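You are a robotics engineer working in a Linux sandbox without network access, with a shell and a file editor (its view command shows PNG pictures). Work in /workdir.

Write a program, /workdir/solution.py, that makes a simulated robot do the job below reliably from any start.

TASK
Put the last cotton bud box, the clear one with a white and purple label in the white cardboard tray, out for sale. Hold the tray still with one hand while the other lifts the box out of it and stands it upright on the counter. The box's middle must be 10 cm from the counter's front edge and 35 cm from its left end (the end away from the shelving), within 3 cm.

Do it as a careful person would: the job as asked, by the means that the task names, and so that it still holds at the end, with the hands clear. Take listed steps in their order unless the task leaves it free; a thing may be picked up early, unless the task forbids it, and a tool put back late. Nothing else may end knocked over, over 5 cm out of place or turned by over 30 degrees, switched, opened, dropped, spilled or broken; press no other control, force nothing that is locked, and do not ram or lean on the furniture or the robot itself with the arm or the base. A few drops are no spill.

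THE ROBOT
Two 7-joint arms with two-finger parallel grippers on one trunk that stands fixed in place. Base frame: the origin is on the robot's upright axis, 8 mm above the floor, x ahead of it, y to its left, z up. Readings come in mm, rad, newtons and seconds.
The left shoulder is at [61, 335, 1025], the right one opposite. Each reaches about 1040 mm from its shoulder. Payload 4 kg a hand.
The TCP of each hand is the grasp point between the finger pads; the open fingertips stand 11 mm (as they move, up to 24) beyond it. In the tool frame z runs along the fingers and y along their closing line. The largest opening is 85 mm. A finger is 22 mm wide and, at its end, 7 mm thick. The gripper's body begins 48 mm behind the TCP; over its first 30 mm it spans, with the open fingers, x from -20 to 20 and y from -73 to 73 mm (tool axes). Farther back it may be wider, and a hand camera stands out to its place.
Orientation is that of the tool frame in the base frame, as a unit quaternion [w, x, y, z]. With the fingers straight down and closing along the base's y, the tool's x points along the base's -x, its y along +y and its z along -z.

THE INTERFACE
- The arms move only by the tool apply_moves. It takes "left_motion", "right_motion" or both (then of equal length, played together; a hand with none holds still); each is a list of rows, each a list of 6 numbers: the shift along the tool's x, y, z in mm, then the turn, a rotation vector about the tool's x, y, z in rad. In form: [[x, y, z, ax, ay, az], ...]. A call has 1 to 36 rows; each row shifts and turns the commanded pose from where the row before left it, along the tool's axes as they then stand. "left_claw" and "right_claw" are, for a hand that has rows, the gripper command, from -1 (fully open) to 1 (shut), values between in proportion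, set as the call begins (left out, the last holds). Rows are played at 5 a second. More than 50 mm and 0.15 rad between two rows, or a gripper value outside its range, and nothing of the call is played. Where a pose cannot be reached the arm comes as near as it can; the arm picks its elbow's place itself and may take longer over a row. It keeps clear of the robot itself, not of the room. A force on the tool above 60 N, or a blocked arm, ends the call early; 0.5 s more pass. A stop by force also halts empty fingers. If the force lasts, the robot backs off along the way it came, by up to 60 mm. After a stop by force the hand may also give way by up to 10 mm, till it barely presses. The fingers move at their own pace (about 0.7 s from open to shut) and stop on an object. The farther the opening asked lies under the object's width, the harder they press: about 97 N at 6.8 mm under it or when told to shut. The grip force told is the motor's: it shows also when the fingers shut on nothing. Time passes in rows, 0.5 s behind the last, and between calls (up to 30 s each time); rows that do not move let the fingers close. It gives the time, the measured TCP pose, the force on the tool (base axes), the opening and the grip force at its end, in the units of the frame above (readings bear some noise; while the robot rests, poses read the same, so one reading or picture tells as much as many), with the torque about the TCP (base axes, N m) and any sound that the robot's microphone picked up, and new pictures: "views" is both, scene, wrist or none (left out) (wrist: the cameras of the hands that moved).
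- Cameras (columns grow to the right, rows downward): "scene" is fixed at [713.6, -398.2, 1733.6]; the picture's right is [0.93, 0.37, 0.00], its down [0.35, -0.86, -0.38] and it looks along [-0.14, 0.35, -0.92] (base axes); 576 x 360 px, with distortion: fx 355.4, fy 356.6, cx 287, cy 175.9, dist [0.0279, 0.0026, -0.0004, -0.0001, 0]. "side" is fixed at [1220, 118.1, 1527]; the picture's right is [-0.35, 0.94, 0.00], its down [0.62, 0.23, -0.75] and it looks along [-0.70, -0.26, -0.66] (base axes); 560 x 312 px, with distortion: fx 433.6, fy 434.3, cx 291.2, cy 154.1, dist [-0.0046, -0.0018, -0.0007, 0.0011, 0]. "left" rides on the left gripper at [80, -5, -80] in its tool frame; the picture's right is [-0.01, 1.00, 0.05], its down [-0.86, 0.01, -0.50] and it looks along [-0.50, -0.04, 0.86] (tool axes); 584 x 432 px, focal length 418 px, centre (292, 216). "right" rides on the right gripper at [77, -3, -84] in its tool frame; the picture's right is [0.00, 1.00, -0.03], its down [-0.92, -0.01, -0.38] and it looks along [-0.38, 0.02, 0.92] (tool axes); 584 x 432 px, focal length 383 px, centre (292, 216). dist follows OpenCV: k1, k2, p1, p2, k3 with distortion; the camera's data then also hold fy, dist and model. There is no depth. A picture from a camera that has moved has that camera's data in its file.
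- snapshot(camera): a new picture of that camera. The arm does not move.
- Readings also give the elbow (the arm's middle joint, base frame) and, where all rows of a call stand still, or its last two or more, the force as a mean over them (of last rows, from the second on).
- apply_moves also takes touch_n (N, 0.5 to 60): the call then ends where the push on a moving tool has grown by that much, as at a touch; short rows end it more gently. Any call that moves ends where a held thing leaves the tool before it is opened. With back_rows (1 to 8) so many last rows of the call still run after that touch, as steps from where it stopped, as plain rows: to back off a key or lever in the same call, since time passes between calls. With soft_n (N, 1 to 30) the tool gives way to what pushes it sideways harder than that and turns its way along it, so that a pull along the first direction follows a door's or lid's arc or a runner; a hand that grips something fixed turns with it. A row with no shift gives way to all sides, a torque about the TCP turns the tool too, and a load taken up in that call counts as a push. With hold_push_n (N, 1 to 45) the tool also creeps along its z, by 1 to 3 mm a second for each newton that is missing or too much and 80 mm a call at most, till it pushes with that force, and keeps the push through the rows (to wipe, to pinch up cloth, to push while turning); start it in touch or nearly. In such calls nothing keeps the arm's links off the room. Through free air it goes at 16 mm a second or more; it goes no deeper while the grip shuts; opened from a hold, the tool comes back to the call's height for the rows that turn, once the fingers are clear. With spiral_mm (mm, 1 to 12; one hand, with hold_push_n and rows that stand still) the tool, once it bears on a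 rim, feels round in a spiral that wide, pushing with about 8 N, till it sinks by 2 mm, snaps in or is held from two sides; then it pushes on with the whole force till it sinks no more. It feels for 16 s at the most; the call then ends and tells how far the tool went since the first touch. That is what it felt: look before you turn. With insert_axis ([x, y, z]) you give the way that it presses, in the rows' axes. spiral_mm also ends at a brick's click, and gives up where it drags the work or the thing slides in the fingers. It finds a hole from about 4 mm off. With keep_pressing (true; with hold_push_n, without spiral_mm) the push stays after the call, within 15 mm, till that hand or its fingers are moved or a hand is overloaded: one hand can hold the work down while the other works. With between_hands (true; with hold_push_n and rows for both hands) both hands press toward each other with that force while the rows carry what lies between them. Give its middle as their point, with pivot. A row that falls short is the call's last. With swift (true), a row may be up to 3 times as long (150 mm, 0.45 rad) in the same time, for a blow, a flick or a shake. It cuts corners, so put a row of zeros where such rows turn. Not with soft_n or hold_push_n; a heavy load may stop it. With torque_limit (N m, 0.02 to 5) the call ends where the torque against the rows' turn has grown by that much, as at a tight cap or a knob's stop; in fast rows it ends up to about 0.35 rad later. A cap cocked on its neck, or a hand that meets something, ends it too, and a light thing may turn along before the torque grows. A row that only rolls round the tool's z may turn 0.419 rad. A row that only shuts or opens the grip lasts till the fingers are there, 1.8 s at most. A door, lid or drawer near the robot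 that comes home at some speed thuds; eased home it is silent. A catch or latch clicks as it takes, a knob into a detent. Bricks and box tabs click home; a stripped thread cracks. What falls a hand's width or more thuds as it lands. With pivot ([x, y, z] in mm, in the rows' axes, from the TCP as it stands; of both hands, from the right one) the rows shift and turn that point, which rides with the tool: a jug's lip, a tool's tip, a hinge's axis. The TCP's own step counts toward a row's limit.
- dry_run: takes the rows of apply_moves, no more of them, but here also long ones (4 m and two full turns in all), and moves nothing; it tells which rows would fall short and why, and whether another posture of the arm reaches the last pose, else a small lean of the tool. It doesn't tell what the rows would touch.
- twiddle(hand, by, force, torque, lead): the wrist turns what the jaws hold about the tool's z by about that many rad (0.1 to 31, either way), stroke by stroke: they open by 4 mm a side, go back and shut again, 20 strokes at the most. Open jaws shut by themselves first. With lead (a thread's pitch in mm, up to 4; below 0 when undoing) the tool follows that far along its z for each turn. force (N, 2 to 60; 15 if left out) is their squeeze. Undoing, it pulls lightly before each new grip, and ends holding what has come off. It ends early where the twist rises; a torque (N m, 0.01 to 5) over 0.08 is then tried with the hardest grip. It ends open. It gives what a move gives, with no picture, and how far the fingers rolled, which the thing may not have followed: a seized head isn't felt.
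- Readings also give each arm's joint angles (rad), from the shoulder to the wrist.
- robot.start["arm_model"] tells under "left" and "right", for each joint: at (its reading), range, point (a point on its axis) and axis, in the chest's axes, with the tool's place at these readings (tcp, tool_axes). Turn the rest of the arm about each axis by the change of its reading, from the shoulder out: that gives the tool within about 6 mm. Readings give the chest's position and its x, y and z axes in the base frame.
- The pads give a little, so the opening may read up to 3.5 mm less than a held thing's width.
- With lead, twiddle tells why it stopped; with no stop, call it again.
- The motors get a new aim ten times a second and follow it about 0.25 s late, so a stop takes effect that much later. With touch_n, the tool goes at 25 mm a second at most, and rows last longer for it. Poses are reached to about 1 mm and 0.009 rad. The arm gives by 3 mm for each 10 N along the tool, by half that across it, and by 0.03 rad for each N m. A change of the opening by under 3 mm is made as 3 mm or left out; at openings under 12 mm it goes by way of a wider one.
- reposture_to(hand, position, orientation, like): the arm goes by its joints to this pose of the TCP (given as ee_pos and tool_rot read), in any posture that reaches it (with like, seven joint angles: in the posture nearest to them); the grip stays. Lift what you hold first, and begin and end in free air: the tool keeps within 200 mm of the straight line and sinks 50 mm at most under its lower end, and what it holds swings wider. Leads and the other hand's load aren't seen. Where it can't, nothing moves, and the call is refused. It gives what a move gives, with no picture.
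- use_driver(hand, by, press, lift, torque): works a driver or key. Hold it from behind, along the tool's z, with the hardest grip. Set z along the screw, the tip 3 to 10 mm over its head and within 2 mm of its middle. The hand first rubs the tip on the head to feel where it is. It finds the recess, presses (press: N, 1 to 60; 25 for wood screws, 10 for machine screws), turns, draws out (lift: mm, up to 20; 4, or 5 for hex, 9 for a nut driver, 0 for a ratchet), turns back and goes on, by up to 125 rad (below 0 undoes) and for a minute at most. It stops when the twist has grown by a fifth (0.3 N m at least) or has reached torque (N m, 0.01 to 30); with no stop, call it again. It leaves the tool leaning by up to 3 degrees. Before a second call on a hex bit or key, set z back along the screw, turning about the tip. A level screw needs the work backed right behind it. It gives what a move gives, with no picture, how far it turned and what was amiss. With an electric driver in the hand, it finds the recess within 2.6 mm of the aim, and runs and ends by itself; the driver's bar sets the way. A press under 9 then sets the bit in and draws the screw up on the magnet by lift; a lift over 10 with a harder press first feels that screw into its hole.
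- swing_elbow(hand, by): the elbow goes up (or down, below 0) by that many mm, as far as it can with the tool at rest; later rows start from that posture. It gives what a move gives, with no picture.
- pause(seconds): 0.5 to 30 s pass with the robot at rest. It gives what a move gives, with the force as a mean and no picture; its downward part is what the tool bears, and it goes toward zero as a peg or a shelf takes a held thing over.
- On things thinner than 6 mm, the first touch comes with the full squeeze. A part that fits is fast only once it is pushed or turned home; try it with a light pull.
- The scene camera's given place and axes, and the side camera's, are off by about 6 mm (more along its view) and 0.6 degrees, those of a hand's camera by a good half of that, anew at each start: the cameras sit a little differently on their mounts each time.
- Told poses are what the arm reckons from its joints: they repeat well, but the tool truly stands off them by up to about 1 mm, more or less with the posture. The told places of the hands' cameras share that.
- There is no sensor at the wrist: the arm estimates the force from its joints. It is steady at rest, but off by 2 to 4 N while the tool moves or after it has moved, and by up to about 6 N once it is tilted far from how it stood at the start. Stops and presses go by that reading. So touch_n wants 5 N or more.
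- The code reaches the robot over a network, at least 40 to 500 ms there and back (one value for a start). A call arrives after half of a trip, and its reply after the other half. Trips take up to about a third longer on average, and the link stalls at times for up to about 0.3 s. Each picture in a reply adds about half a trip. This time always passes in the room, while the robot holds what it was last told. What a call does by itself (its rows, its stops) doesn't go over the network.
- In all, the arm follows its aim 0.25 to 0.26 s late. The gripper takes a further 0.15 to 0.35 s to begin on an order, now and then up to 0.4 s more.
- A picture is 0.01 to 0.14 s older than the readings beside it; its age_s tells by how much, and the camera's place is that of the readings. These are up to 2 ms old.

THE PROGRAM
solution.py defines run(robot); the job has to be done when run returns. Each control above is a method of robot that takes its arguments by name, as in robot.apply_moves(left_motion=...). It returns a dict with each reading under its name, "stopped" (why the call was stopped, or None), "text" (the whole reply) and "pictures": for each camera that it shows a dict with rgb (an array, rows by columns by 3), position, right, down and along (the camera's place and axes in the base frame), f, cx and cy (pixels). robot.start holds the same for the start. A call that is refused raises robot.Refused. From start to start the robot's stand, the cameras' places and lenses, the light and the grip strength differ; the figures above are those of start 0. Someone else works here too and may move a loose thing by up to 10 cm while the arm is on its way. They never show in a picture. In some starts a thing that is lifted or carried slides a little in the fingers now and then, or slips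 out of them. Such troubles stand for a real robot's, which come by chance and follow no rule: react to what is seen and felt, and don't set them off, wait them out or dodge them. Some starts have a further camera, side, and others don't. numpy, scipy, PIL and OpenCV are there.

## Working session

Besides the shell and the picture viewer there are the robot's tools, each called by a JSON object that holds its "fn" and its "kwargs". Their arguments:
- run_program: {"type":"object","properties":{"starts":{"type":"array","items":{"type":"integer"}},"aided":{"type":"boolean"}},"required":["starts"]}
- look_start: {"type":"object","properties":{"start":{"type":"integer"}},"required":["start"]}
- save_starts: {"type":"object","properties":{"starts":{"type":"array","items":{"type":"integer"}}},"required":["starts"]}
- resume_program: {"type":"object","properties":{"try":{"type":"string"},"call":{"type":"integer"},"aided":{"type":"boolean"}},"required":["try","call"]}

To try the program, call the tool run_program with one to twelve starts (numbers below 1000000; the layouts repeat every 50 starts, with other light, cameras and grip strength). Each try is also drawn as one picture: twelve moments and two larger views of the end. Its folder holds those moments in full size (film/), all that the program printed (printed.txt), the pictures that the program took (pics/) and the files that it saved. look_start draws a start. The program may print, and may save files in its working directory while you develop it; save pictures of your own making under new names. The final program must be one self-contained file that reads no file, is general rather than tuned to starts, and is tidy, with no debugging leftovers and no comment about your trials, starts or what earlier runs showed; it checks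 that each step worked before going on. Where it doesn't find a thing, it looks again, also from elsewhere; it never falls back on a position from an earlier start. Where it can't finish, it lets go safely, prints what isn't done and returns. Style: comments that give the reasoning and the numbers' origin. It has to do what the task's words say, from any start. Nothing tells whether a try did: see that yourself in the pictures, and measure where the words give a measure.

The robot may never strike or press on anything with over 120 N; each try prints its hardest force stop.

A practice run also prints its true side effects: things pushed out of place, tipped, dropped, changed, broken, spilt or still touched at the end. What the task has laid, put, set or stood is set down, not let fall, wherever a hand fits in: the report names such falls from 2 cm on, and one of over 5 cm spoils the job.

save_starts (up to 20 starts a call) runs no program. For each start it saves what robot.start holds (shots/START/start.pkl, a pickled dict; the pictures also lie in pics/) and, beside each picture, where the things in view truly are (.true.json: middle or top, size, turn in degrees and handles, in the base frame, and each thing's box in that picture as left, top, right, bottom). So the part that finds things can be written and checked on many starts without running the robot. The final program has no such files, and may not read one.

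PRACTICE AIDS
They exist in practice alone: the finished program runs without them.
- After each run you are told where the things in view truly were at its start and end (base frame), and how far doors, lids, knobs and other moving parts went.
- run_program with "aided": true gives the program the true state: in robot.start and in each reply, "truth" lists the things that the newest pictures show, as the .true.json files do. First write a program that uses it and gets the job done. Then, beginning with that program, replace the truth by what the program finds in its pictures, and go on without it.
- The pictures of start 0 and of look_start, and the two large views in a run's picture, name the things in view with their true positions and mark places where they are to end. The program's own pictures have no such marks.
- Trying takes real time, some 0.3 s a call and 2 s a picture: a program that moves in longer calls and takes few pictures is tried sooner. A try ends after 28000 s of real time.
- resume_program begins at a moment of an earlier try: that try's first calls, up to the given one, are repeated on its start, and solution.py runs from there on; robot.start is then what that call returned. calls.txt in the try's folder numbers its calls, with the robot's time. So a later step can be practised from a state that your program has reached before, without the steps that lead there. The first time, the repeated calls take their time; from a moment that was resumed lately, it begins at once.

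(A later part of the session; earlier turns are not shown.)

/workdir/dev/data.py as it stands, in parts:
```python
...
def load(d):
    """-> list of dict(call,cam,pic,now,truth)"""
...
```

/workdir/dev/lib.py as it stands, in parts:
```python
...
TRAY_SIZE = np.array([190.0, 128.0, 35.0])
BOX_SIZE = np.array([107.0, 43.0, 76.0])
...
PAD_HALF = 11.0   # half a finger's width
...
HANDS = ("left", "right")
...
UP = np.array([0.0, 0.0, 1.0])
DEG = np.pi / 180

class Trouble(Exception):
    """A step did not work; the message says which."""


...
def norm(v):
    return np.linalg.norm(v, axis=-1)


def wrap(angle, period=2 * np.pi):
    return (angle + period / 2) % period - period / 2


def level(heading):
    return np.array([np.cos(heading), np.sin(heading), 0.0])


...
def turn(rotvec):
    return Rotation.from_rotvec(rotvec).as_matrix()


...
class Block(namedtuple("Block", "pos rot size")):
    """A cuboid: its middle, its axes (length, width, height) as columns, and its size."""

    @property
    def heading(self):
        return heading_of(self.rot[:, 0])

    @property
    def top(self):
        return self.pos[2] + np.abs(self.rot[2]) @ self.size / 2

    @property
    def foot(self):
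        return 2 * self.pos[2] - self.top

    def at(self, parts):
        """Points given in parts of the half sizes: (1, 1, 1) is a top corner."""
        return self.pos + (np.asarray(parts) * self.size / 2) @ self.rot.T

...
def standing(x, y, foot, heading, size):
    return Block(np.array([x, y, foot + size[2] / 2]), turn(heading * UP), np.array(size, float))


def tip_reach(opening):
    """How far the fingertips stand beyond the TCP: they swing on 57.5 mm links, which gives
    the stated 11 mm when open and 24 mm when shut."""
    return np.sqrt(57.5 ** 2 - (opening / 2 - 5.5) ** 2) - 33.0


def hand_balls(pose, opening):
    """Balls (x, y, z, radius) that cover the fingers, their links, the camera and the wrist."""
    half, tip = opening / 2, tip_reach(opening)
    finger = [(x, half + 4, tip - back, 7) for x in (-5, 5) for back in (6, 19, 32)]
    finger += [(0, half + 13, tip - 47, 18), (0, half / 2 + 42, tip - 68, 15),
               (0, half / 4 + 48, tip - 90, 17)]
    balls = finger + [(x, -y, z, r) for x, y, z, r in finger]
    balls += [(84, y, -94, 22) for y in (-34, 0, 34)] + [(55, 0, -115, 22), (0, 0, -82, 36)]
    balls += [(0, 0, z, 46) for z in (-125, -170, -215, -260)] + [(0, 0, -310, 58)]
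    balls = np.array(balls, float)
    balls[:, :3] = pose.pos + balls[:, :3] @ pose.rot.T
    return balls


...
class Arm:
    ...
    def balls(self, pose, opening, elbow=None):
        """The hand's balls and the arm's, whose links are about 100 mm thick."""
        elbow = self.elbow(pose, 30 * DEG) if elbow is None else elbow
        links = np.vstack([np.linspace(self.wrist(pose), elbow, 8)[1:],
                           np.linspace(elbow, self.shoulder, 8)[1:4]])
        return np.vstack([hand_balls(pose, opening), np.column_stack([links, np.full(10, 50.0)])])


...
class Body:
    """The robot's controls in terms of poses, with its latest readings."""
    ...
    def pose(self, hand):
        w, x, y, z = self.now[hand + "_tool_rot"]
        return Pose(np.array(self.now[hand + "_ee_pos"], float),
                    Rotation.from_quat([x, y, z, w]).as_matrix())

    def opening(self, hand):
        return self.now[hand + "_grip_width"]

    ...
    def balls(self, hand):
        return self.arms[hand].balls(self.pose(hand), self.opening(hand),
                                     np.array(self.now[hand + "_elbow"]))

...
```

View /workdir/dev/sheet.png

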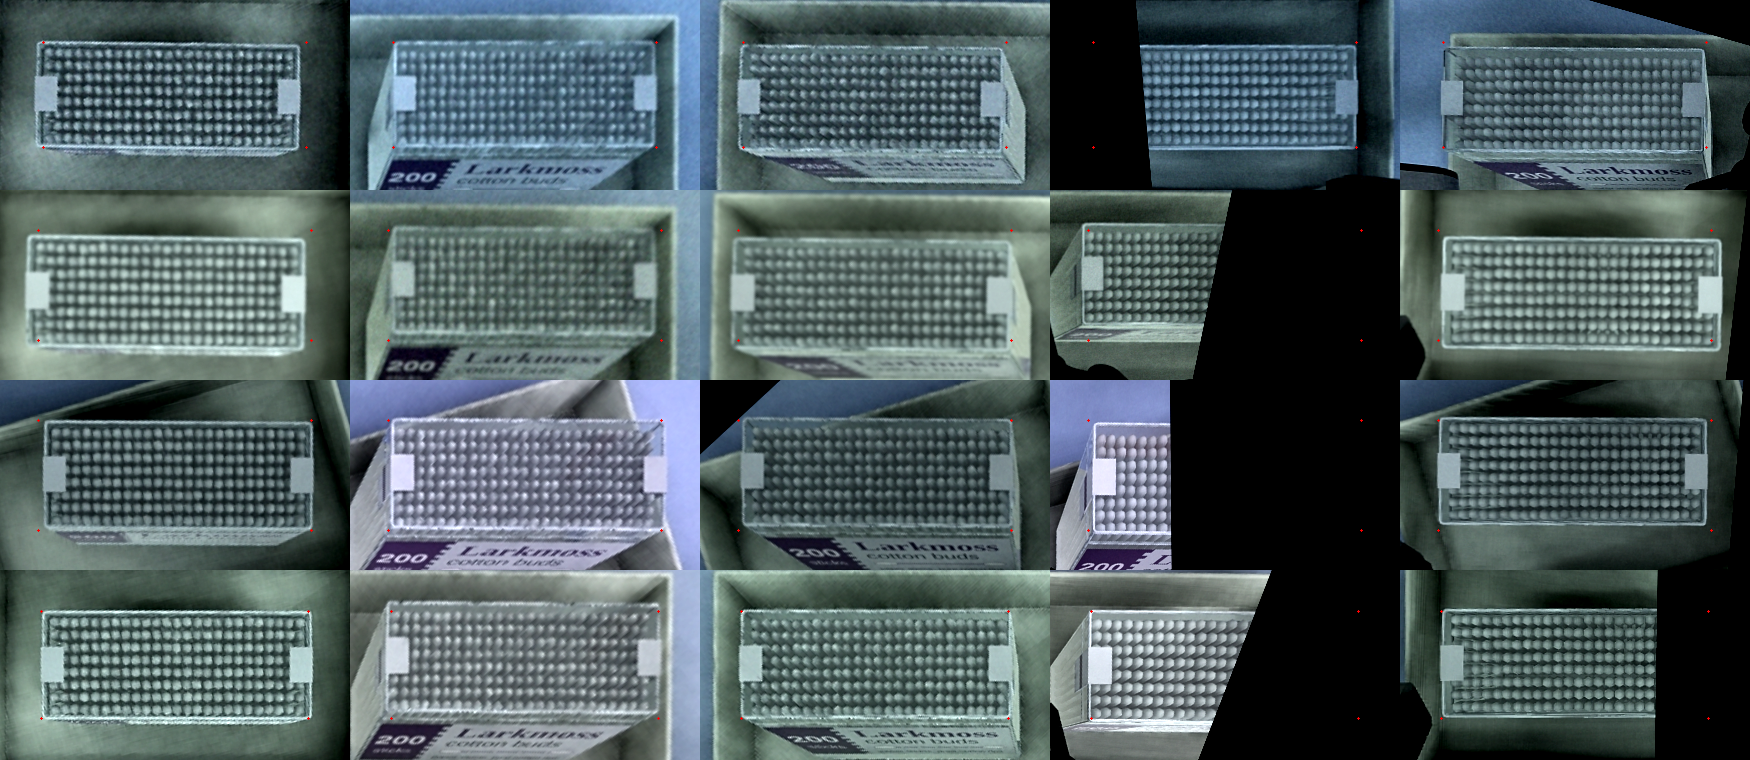

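```bash
cd /workdir; cat > dev/p_see.py <<'E'

# -------------------------------------------------------------------------------- seeing

def blurred(image, sigma):
    return cv2.GaussianBlur(image, (0, 0), max(sigma, 0.5))


class View:
    """A picture with its camera. What the robot's own parts hide reads as NaN."""

    def __init__(self, picture, hiding=(), offset=0.0):
        self.pos = np.array(picture["position"], float) + offset
        self.axes = np.array([picture[name] for name in ("right", "down", "along")], float)
        self.focal = picture["f"], picture.get("fy", picture["f"])
        self.centre = picture["cx"], picture["cy"]
        self.radial = [float(k) for k in picture.get("dist", (0, 0))[:2]]
        # In logarithms, exposure and colour cast are constants that drop out of differences.
        red, green, blue = np.log(np.asarray(picture["rgb"], np.float32) + 8).transpose(2, 0, 1)
        grey, pale = (red + green + blue) / 3, (red + green) / 2 - blue
        self.layers = {"grey": grey, "red": red - (green + blue) / 2,
                       "pale": 2 * pale,      # white card against the blue counter
                       "white": grey + pale}  # the same, and lit card against shaded card
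        self.hidden = np.zeros(grey.shape, np.float32)
        for ball in hiding:
            self._hide(ball)
        self._maps = {}

    def _hide(self, ball):
        ray = ball[:3] - self.pos
        if ray @ self.axes[2] < 1.3 * ball[3]:
            return
        a = np.cross(ray, self.axes[1])
        b = np.cross(ray, a)
        angles = np.linspace(0, 2 * np.pi, 16)[:, None]
        rim = ball[:3] + (ball[3] + 2) * (np.cos(angles) * a / norm(a) + np.sin(angles) * b / norm(b))
        outline = np.clip(np.stack(self.project(rim), -1), -5000, 5000).astype(np.int32)
        cv2.fillConvexPoly(self.hidden, outline, np.nan)

    def project(self, points):
        x, y, z = np.moveaxis((points - self.pos) @ self.axes.T, -1, 0).astype(np.float32)
        z = np.maximum(z, 0.1)
        x, y = x / z, y / z
        r2 = np.minimum(x * x + y * y, 1.5)
        bend = 1 + r2 * (self.radial[0] + r2 * self.radial[1])
        return self.centre[0] + self.focal[0] * bend * x, self.centre[1] + self.focal[1] * bend * y

    def map(self, layer, blur, near):
        """A layer, blurred over so many mm at the distance of the point `near`."""
        per_mm = 1.1 ** round(np.log(self.focal[0] / norm(near - self.pos)) / np.log(1.1))
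        key = layer, blur, per_mm
        if key not in self._maps:
            if layer == "dots":
                # The buds' heads, 5 mm apart, vary in every direction; plain edges do not.
                fine = blurred(self.layers["grey"], 0.7 * per_mm)
                strength = cv2.cornerMinEigenVal(fine, 2 * max(int(2.5 * per_mm), 1) + 1)
                image = 0.15 * np.log(np.sqrt(np.abs(strength)) * per_mm + 0.01)
            else:
                image = self.layers[layer]
            self._maps[key] = blurred(image, blur * per_mm) + self.hidden
        return self._maps[key]

    def read(self, layer, blur, points):
        """A layer's values where a (rows, columns, 3) array of points shows."""
        u, v = self.project(points)
        image = self.map(layer, blur, points[len(points) // 2].mean(0))
        return cv2.remap(image, u.astype(np.float32), v.astype(np.float32), cv2.INTER_LINEAR,
                         borderValue=np.nan)


# A thing is recognised by cues: places on it (in parts of its half sizes) where a layer
# falls along a direction, on a face with a given normal. `spread` is how far to both sides
# of the place the layer is read: wide cues draw a rough guess in, narrow ones pin it down.
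Cue = namedtuple("Cue", "layer spread parts across normal")


def cue_line(layer, spread, start, end, across, count, normal=UP):
    parts = np.linspace(start, end, 2 * count + 1)[1::2]
    return Cue(layer, spread, parts, np.tile(across, (count, 1)), np.tile(normal, (count, 1)))


def joined(cues):
    return Cue(*cues[0][:2], *(np.vstack(field) for field in list(zip(*cues))[2:]))


def cue_frame(layer, spread, x, y, counts, outward=1, middle=0.0):
    """A rectangle on the top face, with half sizes x and y, at which a layer falls outward."""
    sides = []
    for s in (-1, 1):
        sides.append(cue_line(layer, spread, (middle - x, s * y, 1), (middle + x, s * y, 1),
                              (0, s * outward, 0), counts[0]))
        sides.append(cue_line(layer, spread, (middle + s * x, -y, 1), (middle + s * x, y, 1),
                              (s * outward, 0, 0), counts[1]))
    return joined(sides)


def tray_cues(spread):
    """Pale against the counter; closer up, a bright rim 3.5 mm wide and the walls' feet."""
    if spread > 4:
        return [cue_frame("pale", spread, 1, 1, (8, 6))]
    x, y = 1 - 3.5 / (TRAY_SIZE[:2] / 2)
    feet = [cue_line("pale", spread, (-1, s, -1), (1, s, -1), (0, 0.7 * s, -0.7), 14, (0, s, 0))
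            for s in (-1, 1)]
    return [joined([cue_frame("white", spread, 1, 1, (24, 18)),
                    cue_frame("white", spread, x, y, (16, 12), -1)]), joined(feet)]


def lid_cues(spread):
    """A field of dots; closer up, a bright seal on each end, and the lid's bright outline."""
    cues = [cue_frame("dots", max(spread, 4.0), 0.97, 0.95, (10, 4))]
    if spread < 4:
        cues.append(joined([cue_frame("grey", spread, 0.082, 0.335, (4, 6), middle=0.918 * s)
                            for s in (-1, 1)]))
    if spread < 1.5:
        x, y = 1 - 1.8 / (BOX_SIZE[:2] / 2)
        cues.append(joined([cue_frame("grey", spread, 1, 1, (18, 8)),
                            cue_frame("grey", spread, x, y, (18, 8), -1)]))
    return cues


def agreement(views, cues, pos, rot, size):
    """For each of many placings of a thing, how well its cues show: up to 1, about 0 by chance."""
    total, seen = np.zeros(len(pos)), np.zeros(len(pos))
    to_base = rot.transpose(0, 2, 1)
    for cue in cues:
        places = pos[:, None] + (cue.parts * size[:, None] / 2) @ to_base
        across = cue.spread * cue.across @ to_base
        normal = cue.normal @ to_base
        for view in views:
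            ray = view.pos - places
            # A face seen at less than about 20 degrees counts for less.
            weight = np.clip(3 * (ray * normal).sum(-1) / norm(ray), 0, 1)
            high, low = (view.read(cue.layer, 0.55 * cue.spread, places + s * across) for s in (-1, 1))
            # A step of a fifth is a full vote, so one strong edge can't outvote the rest.
            vote = np.tanh((high - low) / 0.2)
            weight[np.isnan(vote)] = 0
            total += (weight * np.nan_to_num(vote)).sum(1)
            seen += weight.sum(1)
    # The added count keeps a placing that is nearly out of sight from winning on a few cues.
    return total / (seen + 0.25 * len(views) * sum(len(cue.parts) for cue in cues))


def varied(block, changes):
    """Placings from rows of nine changes in the block's own axes: shift, turn and growth.

    The middle of the top face stays put under turn and growth, since the cues lie there."""
    rot = block.rot @ turn(changes[:, 3:6])
    size = block.size + changes[:, 6:]
    pos = block.at(UP) + changes[:, :3] @ block.rot.T - rot[:, :, 2] * size[:, 2:] / 2
    return pos, rot, size


def settle(views, cues, block, shift, turning=(0, 0, 0), growth=(0, 0, 0), rounds=8, count=120):
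    """The best placing near a block, by the cross-entropy method, and its agreement."""
    random = np.random.default_rng(0)
    scale = np.array([*shift, *turning, *growth], float)
    mean, shape = np.zeros(9), np.eye(9)
    best = mean
    for _ in range(rounds):
        tries = np.vstack([best, mean, random.multivariate_normal(mean, shape, count)])
        scores = agreement(views, cues, *varied(block, tries * scale))
        # A slight pull to the guess decides what the pictures leave open.
        order = np.argsort(0.001 * (tries[:, scale > 0] ** 2).sum(1) - scores)
        best, score, elite = tries[order[0]], scores[order[0]], tries[order[:count // 8]]
        shape = 0.25 * shape + 0.75 * (elite - mean).T @ (elite - mean) / len(elite)
        mean = elite.mean(0)
    return Block(*(field[0] for field in varied(block, best[None] * scale))), score


def scan(views, cues, size, places, headings, keep):
    """The few best distinct placings of an upright thing among all places and headings."""
    sizes = np.tile(size, (len(places), 1))
    scores = np.array([agreement(views, cues, places, turn(h * UP)[None], sizes) for h in headings])
    found = []
    for _ in range(keep):
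        h, p = np.unravel_index(scores.argmax(), scores.shape)
        found.append(Block(places[p], turn(headings[h] * UP), size))
        alike = np.abs(wrap(headings - headings[h], np.pi)) < 0.5
        scores[np.ix_(alike, norm(places - places[p]) < size[1] / 3)] = -1
    return found


def square(middle, reach, step):
    steps = np.arange(-reach, reach + 1, step)
    return middle + np.array([(x, y, 0.0) for x in steps for y in steps])


def find_tray(views, guess, reach):
    """The tray within `reach` of a guess, at the guess's height and size, and its agreement."""
    fits = []
    for tray in scan(views, tray_cues(10), guess.size, square(guess.pos, reach, 10),
                     np.arange(0, 180, 9) * DEG, 2):
        tray, _ = settle(views, tray_cues(6), tray, (5, 5, 0), (0, 0, 0.06), rounds=4)
        tray, _ = settle(views, tray_cues(2.5), tray, (5, 5, 0), (0, 0, 0.03))
        fits.append(settle(views, tray_cues(1.5), tray, (1, 1, 0), (0, 0, 0.01), rounds=4))
    return max(fits, key=lambda fit: fit[1])


def find_upright_box(views, guess, reach, loose=0.0):
    """The upright box within `reach` of a guess whose height may be off by `loose`."""
    fits = []
    for box in scan(views, lid_cues(7), guess.size, square(guess.pos, reach, 7),
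                    np.arange(0, 180, 10) * DEG, 3):
        box, _ = settle(views, lid_cues(5), box, (4, 4, loose), (0, 0, 0.08), rounds=4)
        box, _ = settle(views, lid_cues(2.5), box, (4, 4, loose), (0, 0, 0.04))
        fits.append(settle(views, lid_cues(1), box, (1, 1, loose / 2), (0, 0, 0.015)))
    return max(fits, key=lambda fit: fit[1])


def measure(views, cues, block):
    """Height and size of an upright thing as well, from views that see it from several sides."""
    block, _ = settle(views, cues(2.5), block, (3, 3, 6), (0, 0, 0.02), 0.02 * block.size, 14, 200)
    return settle(views, cues(1.2), block, (1, 1, 2), (0, 0, 0.01), 0.015 * block.size, 14, 200)


def camera_offset(view, pose, opening):
    """How far a hand's camera truly sits from its told place, in the tool's axes.

    The open fingers serve as a gauge: their pads stand dark against whatever lies beyond."""
    pads = Block(pose.pos + (tip_reach(opening) - 15) * pose.rot[:, 2], pose.rot,
                 np.array([2 * PAD_HALF, opening, 30.0]))
    seen = pads
    for spread, loose in ((2.5, 3.0), (1.0, 1.5), (0.4, 0.7)):
        edges = []
        for s in (-1, 1):
            edges.append(cue_line("grey", spread, (-1, s, -1), (-1, s, 0.8), (0, s, 0), 12, -UP))
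            edges.append(cue_line("grey", spread, (-0.8, s, 1), (0.8, s, 1), (0, s, 0), 12, -UP))
            edges.append(cue_line("grey", spread, (1, 1.03 * s, 1), (1, 1.13 * s, 1), -UP, 8, -UP))
        seen, score = settle([view], [joined(edges)], seen, (loose,) * 3)
    offset = (pads.pos - seen.pos) @ pose.rot
    # The told place is good to a few mm; more than that would be a false match.
    return offset if score > 0.4 and norm(offset) < 12 else np.zeros(3)

E
cat > dev/mk.sh <<'E'
cd /workdir; cat dev/p_geom.py dev/p_see.py $(ls dev/p_counter.py dev/p_fallen.py 2>/dev/null) $(ls dev/p_plan.py 2>/dev/null) dev/p_motion.py $(ls dev/p_job.py 2>/dev/null) > dev/lib.py
cat dev/lib.py $1 dev/t_log.py > solution.py
E
sh dev/mk.sh; cat > dev/ev1.py <<'E'
import sys,glob,time;sys.path.insert(0,'dev')
from lib import *;from data import *
np.set_printoptions(precision=1,suppress=True,linewidth=200)
def tb(T):
    t=T['display tray'];x=T['cotton bud box']
    return standing(*t['centre'][:2],t['foot_top_z'][0],(t['yaw']+90)*DEG,np.array(t['size'])[[1,0,2]]),standing(*x['centre'][:2],x['foot_top_z'][0],x['yaw']*DEG,x['size'])
def err(a,b): return np.array([*(a.pos-b.pos)[:2],a.top-b.top,wrap(a.heading-b.heading,np.pi)/DEG,*(a.size-b.size)])
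if __name__=='__main__':
 for d in sorted(glob.glob('runs/007*'))+['runs/006_start0','runs/006_start8']:
    V,r=load(d)
    class R: start=r[0][2]
    b=Body(R);V=[v for v in V if v['call']>0 and v['cam']!='scene'][:6];off={};views=[];t0=time.time()
    for v in V:
        b.now=v['now'];h=v['cam']
        if h not in off: off[h]=camera_offset(View(v['pic']),b.pose(h),b.opening(h))
        views.append(View(v['pic'],np.vstack([b.balls(x) for x in HANDS]),b.pose(h).rot@off[h]*float(sys.argv[1])))
    T,X=tb(V[3]['truth'])
    g=standing(*T.pos[:2]+[20,-15],T.foot+8,0,TRAY_SIZE)
    t,s0=find_tray(views[1:2],g,60);t,s=measure(views[1:4],tray_cues,t)
    x,s1=find_upright_box(views[1:4],standing(*t.pos[:2],t.foot+4,0,BOX_SIZE*t.size[0]/190),49,3);x,s2=measure(views[1:4],lid_cues,x)
    print(d[9:],off['left'],off['right'],'T',err(t,T),f'{s0:.2f} {s:.2f} B',err(x,X),f'{s1:.2f} {s2:.2f} {time.time()-t0:.1f}s')
E
python3 dev/ev1.py 0 | sed 's/ .*T / T /'; python3 dev/ev1.py 1
```

```text
start1 T [-1.4  2.2  3.6 -0.5 -2.1 -1.7  0.9] 0.33 0.56 B [-0.3  1.8  1.8 -0.5 -0.6  0.3 -1.2] 0.33 0.34 1.1s
start10 T [ 1.1 -0.1 -1.2 -0.1  0.4  0.7 -1.1] 0.44 0.59 B [ 0.  -1.   1.3 -0.3 -0.6 -0.2 -0.1] 0.45 0.44 1.2s
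start12 T [ 1.5  5.4 -7.  -0.2  6.4  5.6  0.1] 0.57 0.48 B [ 1.2  5.3 -2.3 -0.4  2.7  2.4  2. ] 0.33 0.38 1.2s
start2 T [-5.8 -0.1  7.6 -0.7 -2.3 -1.6 -1.1] 0.70 0.35 B [-0.4  3.6 -2.4 -0.6  3.6 -1.6 -0.2] 0.22 0.31 1.2s
start3 T [-3.9  1.5 -1.   0.5  2.4  1.3 -1. ] 0.71 0.46 B [-0.3  2.5 -6.5  0.4  5.  -0.7  1.2] 0.28 0.40 1.1s
start4 T [-3.5  0.4  5.6  0.1 -0.7 -0.5 -0. ] 0.57 0.57 B [-4.9  0.2  7.2  0.3 -1.3 -1.1 -0.6] 0.38 0.38 1.0s
start5 T [-0.6 -0.1  3.7 -0.  -3.7 -3.7  1. ] 0.36 0.52 B [-0.7  0.3  0.2 -0.  -0.4  1.2 -1.8] 0.38 0.47 1.0s
start6 T [ 0.7  0.1 -3.2 -0.2  4.6  1.7 -0. ] 0.48 0.56 B [ 2.1 -0.1 -1.9 -0.1  3.  -1.9  0.8] 0.38 0.41 1.0s
start0 T [ 0.4 -1.1 -0.   0.1  3.7  0.6 -0.2] 0.61 0.56 B [ 1.  -0.2  1.1 -0.   2.8  1.6  1. ] 0.35 0.40 1.0s
start8 T [-2.   1.5 -2.1  0.2 -2.  -1.8 -0.2] 0.33 0.54 B [-2.3 -0.2  3.2 -0.1 -0.4 -0.3 -1.1] 0.32 0.33 1.0s
start1 [ 1.8 -1.1 -1.3] [1.  1.9 1.7] T [ 0.7  1.3  4.  -0.5 -2.5 -2.2  0.8] 0.33 0.61 B [ 1.7  1.1  1.8 -0.5  0.1  0.6 -1.1] 0.39 0.41 1.0s
start10 [-1.6  1.   3.3] [ 2.4 -2.2 -1.3] T [ 0.8  1.8  1.8 -0.2 -1.3  0.7 -1.2] 0.49 0.46 B [ 0.2  1.1  3.5 -0.4 -1.4  0.  -0.7] 0.39 0.38 1.0s
start12 [3.5 2.4 1.5] [-3.5  4.3  5.4] T [-43.6  14.4   1.3  90.   13.6   6.7  -0. ] 0.31 0.31 B [ 1.1  0.8  0.5 -0.2  0.5  0.8  5.1] 0.28 0.49 1.0s
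start2 [ 1.2  0.5 -7.4] [1.  3.6 6.9] T [ 0.7  1.7  0.8 -0.6 -1.8 -0.9 -1.3] 0.64 0.65 B [ 1.2  1.2  0.4 -0.6 -0.3  0.4 -0.1] 0.44 0.46 1.0s
start3 [ 5.6  1.4 -3.2] [0. 0. 0.] T [-4.4  1.4 -0.6  0.3  1.7 -0.2 -1. ] 0.71 0.49 B [-2.5  2.8 -4.6  0.2  3.9  2.2  0.8] 0.29 0.39 1.0s
start4 [-1.5 -3.1  1.2] [-0.4  1.4  5.9] T [-25.6 -32.5   2.9 -89.8  -4.1   1.   -0. ] 0.28 0.29 B [-0.2  0.6  1.8  0.1 -0.5  0.2 -2.1] 0.34 0.46 1.0s
start5 [ 0.6 -0.6  7.1] [ 2.   0.6 -0.3] T [ 2.1  0.6 -0.2  0.   0.6  0.2  0.6] 0.36 0.53 B [ 1.   0.2  2.   0.1 -0.6  0.8  0.2] 0.41 0.40 1.0s
start6 [-0.6  2.4  5.1] [ 1.3 -1.2  1.9] T [ 0.2  0.8  2.8 -0.1 -0.8 -0.9 -0.1] 0.43 0.62 B [ 0.8  0.7  2.5 -0.3  0.1  0.4 -1.1] 0.41 0.47 1.0s
start0 [ 2.7 -0.1 -3.5] [-1.6  1.3  6.9] T [-36.8 -17.2  -0.2  90.    2.1   2.2  -0.2] 0.31 0.30 B [ 2.4 -0.6  0.2 -0.   0.2  0.8  0.4] 0.45 0.45 1.0s
start8 [-1.8 -2.7  4.3] [ 7.  -0.9 -9.2] T [ 0.   4.  -1.   0.4  6.2  2.9 -0.2] 0.70 0.53 B [0.8 3.6 1.  0.1 3.4 1.1 2.5] 0.38 0.37 1.0s
```

```bash
cd /workdir; python3 - <<'E'
import re
s=open('dev/p_see.py').read()
s=s.replace('''        self.layers = {"grey": grey, "red": red - (green + blue) / 2,
''','''        self.layers = {"grey": grey, "light": np.exp(grey) / 600, "red": red - green,
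''')
a=s.index('def find_tray');b=s.index('def measure')
s=s[:a]+'''def follow(views, cues, block, loose=0.0):
    """An upright thing within some mm of a guess whose height may be off by `loose`."""
    block, _ = settle(views, cues(5), block, (4, 4, loose), (0, 0, 0.06), rounds=4)
    block, rough = settle(views, cues(2.5), block, (4, 4, loose), (0, 0, 0.04))
    block, fine = settle(views, cues(1.2), block, (1, 1, loose / 3), (0, 0, 0.012), rounds=6)
    return block, (rough + fine) / 2


def find(views, cues, guess, reach, loose=0.0):
    """An upright thing at any heading within `reach` of a guess, and its agreement."""
    step = guess.size[0] / 16
    found = scan(views, cues(step), guess.size, square(guess.pos, reach, step),
                 np.arange(0, 180, 10) * DEG, 3)
    return max((follow(views, cues, block, loose) for block in found), key=lambda fit: fit[1])


'''+s[b:]
a=s.index('def camera_offset')
s=s[:a]+'''def camera_offset(pictures, pose, opening):
    """How far a hand's camera truly sits from its told place, in the tool's axes.

    The open fingers serve as a gauge. They show alike in all of that camera's pictures, so
    the brightest value of each pixel gives them dark on a light ground. `pose` is that of
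    the last picture."""
    view = View({**pictures[-1], "rgb": np.max([p["rgb"] for p in pictures], axis=0)})
    pads = Block(pose.pos + (tip_reach(opening) - 15) * pose.rot[:, 2], pose.rot,
                 np.array([2 * PAD_HALF, opening, 30.0]))
    seen = pads
    for spread, loose in ((2.5, 3.0), (1.0, 1.5), (0.5, 0.7)):
        edges = []
        for s in (-1, 1):
            edges += [cue_line("light", spread, (-1, s, -1), (-1, s, 0.8), (0, s, 0), 12, -UP),
                      cue_line("light", spread, (-0.8, s, 1), (0.8, s, 1), (0, s, 0), 12, -UP),
                      cue_line("light", spread, (1, 1.03 * s, 1), (1, 1.13 * s, 1), -UP, 8, -UP)]
        seen, score = settle([view], [joined(edges)], seen, (loose,) * 3)
    offset = (pads.pos - seen.pos) @ pose.rot
    _note("offset", offset, 100 * score)
    # The told place is good to some mm; much more than that would be a false match.
    return offset if score > 0.15 and norm(offset) < 15 else np.zeros(3)

'''
open('dev/p_see.py','w').write(s)
s=open('dev/p_geom.py').read()
s=s.replace("(0, 0, -310, 58)","(0, 0, -310, 64)").replace("np.full(10, 50.0)","np.full(10, 54.0)").replace("whose links are about 100 mm thick","whose links are about 100 mm thick")
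s=s.replace('''class Trouble''','''def _note(*a): pass


class Trouble''')
s=s.replace('''    @property
    def top(self):''','''    @property
    def lean(self):
        return np.arccos(np.clip(self.rot[2, 2], -1, 1))

    @property
    def top(self):''')
open('dev/p_geom.py','w').write(s)
E
cat > dev/p_counter.py <<'E'

# --------------------------------------------------------------------------- the counter

class Counter(namedtuple("Counter", "origin heading")):
    """The counter's top: a point on its front edge and the heading that leads in from there."""

    @property
    def inward(self):
        return level(self.heading)

    @property
    def leftward(self):
        return level(self.heading + np.pi / 2)

    @property
    def height(self):
        return self.origin[2]

    def at(self, depth, left):
        return self.origin + depth * self.inward + left * self.leftward

    def grid(self, depths, lefts):
        return self.at(np.asarray(depths)[:, None, None], np.asarray(lefts)[None, :, None])

    def place_of(self, points):
        return (points - self.origin) @ self.inward, (points - self.origin) @ self.leftward


def trim_points(view, height):
    """Where the red trim of the front edge borders on the top, laid on a plane at a height.

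    Drawers and doors are red too, so only red with no more red behind it counts."""
    grid = Counter(height * UP, 0.0).grid(np.arange(300, 1150, 2.0), np.arange(-700, 800, 10.0))
    redness = view.read("red", 1.0, grid) - np.median(view.layers["red"])
    red = redness > 0.3
    passed = np.cumsum(red, axis=0)
    last = red[:-60] & (passed[60:] == passed[:-60]) & ~np.isnan(redness[4:-56])
    return grid[:-60][last]


def find_front_edge(views, heights):
    """The level line, at one of these heights, on which most trim of all views falls; or None."""
    middle = np.mean(heights)
    traces = [(view.pos, trim_points(view, middle)) for view in views]
    best = np.zeros((0, 3))
    for height in heights:
        points = np.vstack([eye + (trace - eye) * (eye[2] - height) / (eye[2] - middle)
                            for eye, trace in traces])
        for heading in np.arange(-25, 25, 0.5) * DEG if len(points) else ():
            depth = points @ level(heading)
            ordered = np.sort(depth)
            # A band 10 mm wide allows for the cameras' errors.
            counts = np.searchsorted(ordered, ordered + 10) - np.arange(len(depth))
            if counts.max() > len(best):
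                near = ordered[counts.argmax()]
                best = points[(depth >= near) & (depth < near + 10)]
    if len(best) < 25:
        return None
    slope, x = np.polyfit(best[:, 1], best[:, 0], 1)
    return Counter(np.array([x, 0.0, best[0, 2]]), -np.arctan(slope))


def find_left_end(view, counter):
    """The counter with its origin at the front left corner, or None if that is not in view.

    There the trim ends, and along a line inward the blue top gives way to the floor."""
    lefts = counter.place_of(view.pos)[1] + np.arange(-300, 400, 2.0)
    top = counter.grid(np.arange(15, 200, 5.0), lefts)
    trim = view.read("red", 1.0, counter.grid(np.arange(-14, 10, 2.0), lefts)).max(0)
    trim -= np.median(view.layers["red"])
    if not (trim > 0.3).any():
        return None
    last_red = lefts[trim > 0.3].max()
    bare = lefts[(trim < 0.3) & (lefts > last_red)]
    if len(bare) < 10:
        return None
    inner, outer = (view.read("pale", 2.0, top + s * 4 * counter.leftward) for s in (-1, 1))
    votes = np.tanh((outer - inner) / 0.15)
    step = np.nansum(votes, 0) / (np.isfinite(votes).sum(0) + 5)
    step[(lefts < last_red - 15) | (lefts > bare[0] + 15)] = 0
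    _note("end", last_red, bare[0], lefts[step.argmax()], 100 * step.max())
    if step.max() < 0.25:
        return None
    return Counter(counter.at(0, lefts[step.argmax()]), counter.heading)


def spot_tray(views, counter):
    """A rough place of the tray on the front part of the counter, or None."""
    places = counter.grid(np.arange(50, 300, 12.0), np.arange(-650, 500, 12.0)).reshape(-1, 3)
    places = places + TRAY_SIZE[2] / 2 * UP
    fits = [follow([view], tray_cues, tray, 12) for view in views
            for tray in scan([view], tray_cues(12), TRAY_SIZE, places, np.arange(0, 180, 12) * DEG, 3)]
    tray, score = max(fits, key=lambda fit: fit[1])
    _note("spot", tray.pos, np.array([100 * f[1] for f in fits]))
    return tray if score > 0.2 else None


class Clutter:
    """A map of where other things stand on the counter: wherever its own colour doesn't show."""

    CELL = 5.0

    def __init__(self, counter):
        self.counter = counter
        self.cells = counter.grid(np.arange(0, 420, self.CELL), -np.arange(0, 1000, self.CELL))
        self.taken = np.zeros(self.cells.shape[:2], bool)
        self.distances = np.full(self.taken.shape, 1000.0)

    def update(self, views, known):
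        """Take in new views, leaving out what the known blocks cover or hide."""
        seen, bare = np.zeros_like(self.taken), np.zeros_like(self.taken)
        for view in views:
            colour = np.stack([view.read(name, 3.0, self.cells) for name in ("pale", "red", "grey")], -1)
            ray = (view.pos - self.cells) / (view.pos[2] - self.counter.height)
            for block, height in product(known, range(0, 110, 15)):
                colour[block.distance(self.cells + height * ray) < 18] = np.nan
            visible = np.isfinite(colour).all(-1)
            front = colour[4:45][visible[4:45]]
            if len(front) > 300:
                seen |= visible
                # Shadows darken the top but hardly tint it.
                bare |= (np.abs(colour - np.median(front, axis=0)) < (0.17, 0.12, 0.45)).all(-1)
        self.taken[seen] = ~bare[seen]
        self.taken[:4], self.taken[:, :4] = False, False
        solid = cv2.morphologyEx(self.taken.astype(np.uint8), cv2.MORPH_OPEN, np.ones((3, 3)))
        solid[-1] = 1
        self.distances = self.CELL * distance_transform_edt(solid == 0)

    def distance(self, points):
        depth, left = self.counter.place_of(points)
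        return map_coordinates(self.distances, [depth / self.CELL, -left / self.CELL],
                               order=1, mode="nearest")

E
sh dev/mk.sh; cat > dev/ev2.py <<'E'
import sys,glob,time,json,pickle;sys.path.insert(0,'dev')
import lib;from lib import *
np.set_printoptions(precision=0,suppress=True,linewidth=200)
N=[];lib._note=lambda *a:N.append(a)
for i in sorted(int(x.split('/')[1]) for x in glob.glob('shots/*')):
    th={}
    for f in glob.glob(f'shots/{i}/pics/*.true.json'):
        for t in json.load(open(f))['things']: th[t['name']]=t
    if 'stocking counter' not in th: continue
    d=pickle.load(open(f'shots/{i}/start.pkl','rb'));c=th['stocking counter'];t0=time.time()
    V={k:View(p) for k,p in d['pictures'].items() if k!='side'}
    C=find_front_edge(V.values(),np.arange(650,950,5.))
    T=spot_tray([V['scene']],C)
    print(i,'dz',C.height-c['top'][2],'d',round(C.place_of(np.array(c['top']))[0]-c['size'][1]/2),'a',round(C.heading/DEG-90-c['yaw'],1),None if T is None else T.pos-th['display tray']['centre'],N[-1][2],end=' | ' if i%2==0 else '\n')
print(time.time()-t0)
E
python3 dev/ev2.py
```

```text
0 dz -2.0 d -1 a -0.3 [  3. -13.   3.] [58. 15. 30.] | 1 dz 8.0 d 9 a 0.7 [-12. -10. -16.] [59. 27. 14.]
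2 dz 21.0 d 16 a 0.5 [-14.  20.  17.] [63.  9. 24.] | 3 dz -6.0 d -3 a 0.6 [12.  4. 38.] [58.  8. 11.]
4 dz -28.0 d -15 a 0.4 [17.  4. 11.] [63. 28. 22.] | 5 dz -3.0 d 4 a -0.6 [ -8.   0. -28.] [59. 25.  8.]
6 dz -15.0 d -7 a -0.0 [ 1. -3. 10.] [47. 27.  7.] | 7 dz -15.0 d -4 a -0.3 [  7. -11. -21.] [68. 32. 34.]
8 dz 3.0 d 6 a 0.2 [-6.  8. -2.] [64. 26.  9.] | 9 dz -10.0 d -2 a -0.6 [ 2. -8. 11.] [54. 20. 11.]
10 dz -11.0 d -1 a -0.1 [ 2. 12. 22.] [64. 26. 17.] | 11 dz 8.0 d 8 a 0.5 [-8.  2. -9.] [66. 28. 29.]
12 dz -12.0 d -7 a -0.1 [ 8.  9. -3.] [60. 14. 10.] | 13 dz 3.0 d 5 a -0.0 [-4.  6.  3.] [58. 27.  6.]
14 dz -2.0 d 2 a -0.0 [ -5. -13.  -2.] [64. 24. 18.] | 15 dz 7.0 d 10 a 0.3 [-5.  4. 21.] [55.  8. 23.]
16 dz -9.0 d -1 a 0.5 [ 5. -5.  9.] [55.  3.  9.] | 17 dz -4.0 d 7 a -0.0 [ -6.   2. -16.] [64.  7. 11.]
18 dz -20.0 d -6 a 0.4 [ 7. -4.  5.] [63. 29. 19.] | 19 dz -10.0 d -3 a 0.4 [  4.   1. -11.] [63. 27.  6.]
20 dz -7.0 d 0 a -0.1 [-2.  2. 16.] [58. 22.  6.] | 22 dz 8.0 d 7 a -0.3 [-5. -7.  6.] [58. 25. 12.] | 23 dz -4.0 d 3 a -0.5 [-5.  6.  2.] [60.  8. 16.]
24 dz 3.0 d 6 a -0.4 [ 0. -4. 21.] [52. 25. 24.] | 25 dz -2.0 d 4 a 0.7 [ -8.   3. -31.] [56. 25. 26.]
26 dz -2.0 d -1 a 0.3 [  2.   2. -21.] [61. 11.  3.] | 27 dz -4.0 d 2 a 0.2 [ 0. 10. 12.] [57. 25. 13.]
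28 dz 10.0 d 12 a 0.4 [-13.  -2. -21.] [67. 29. 27.] | 29 dz 3.0 d 4 a -0.7 [-2. -0. -5.] [63. 26. 26.]
30 dz -1.0 d 6 a -0.5 [ -3. -10.  -9.] [60. 28.  4.] | 31 dz -3.0 d 3 a -0.1 [-2. -6.  2.] [56. 15. 14.]
32 dz -7.0 d 2 a -0.1 [ -1. -11. -18.] [64. 25. 29.] | 33 dz 2.0 d 11 a 0.1 [-7. -2.  7.] [61. 28. 30.]
34 dz -5.0 d 0 a -0.3 [  4.  -9. -11.] [64. 27. 27.] | 35 dz 15.0 d 12 a 0.5 [-12.   3.  15.] [64. 24. 13.]
0.2973637580871582
```

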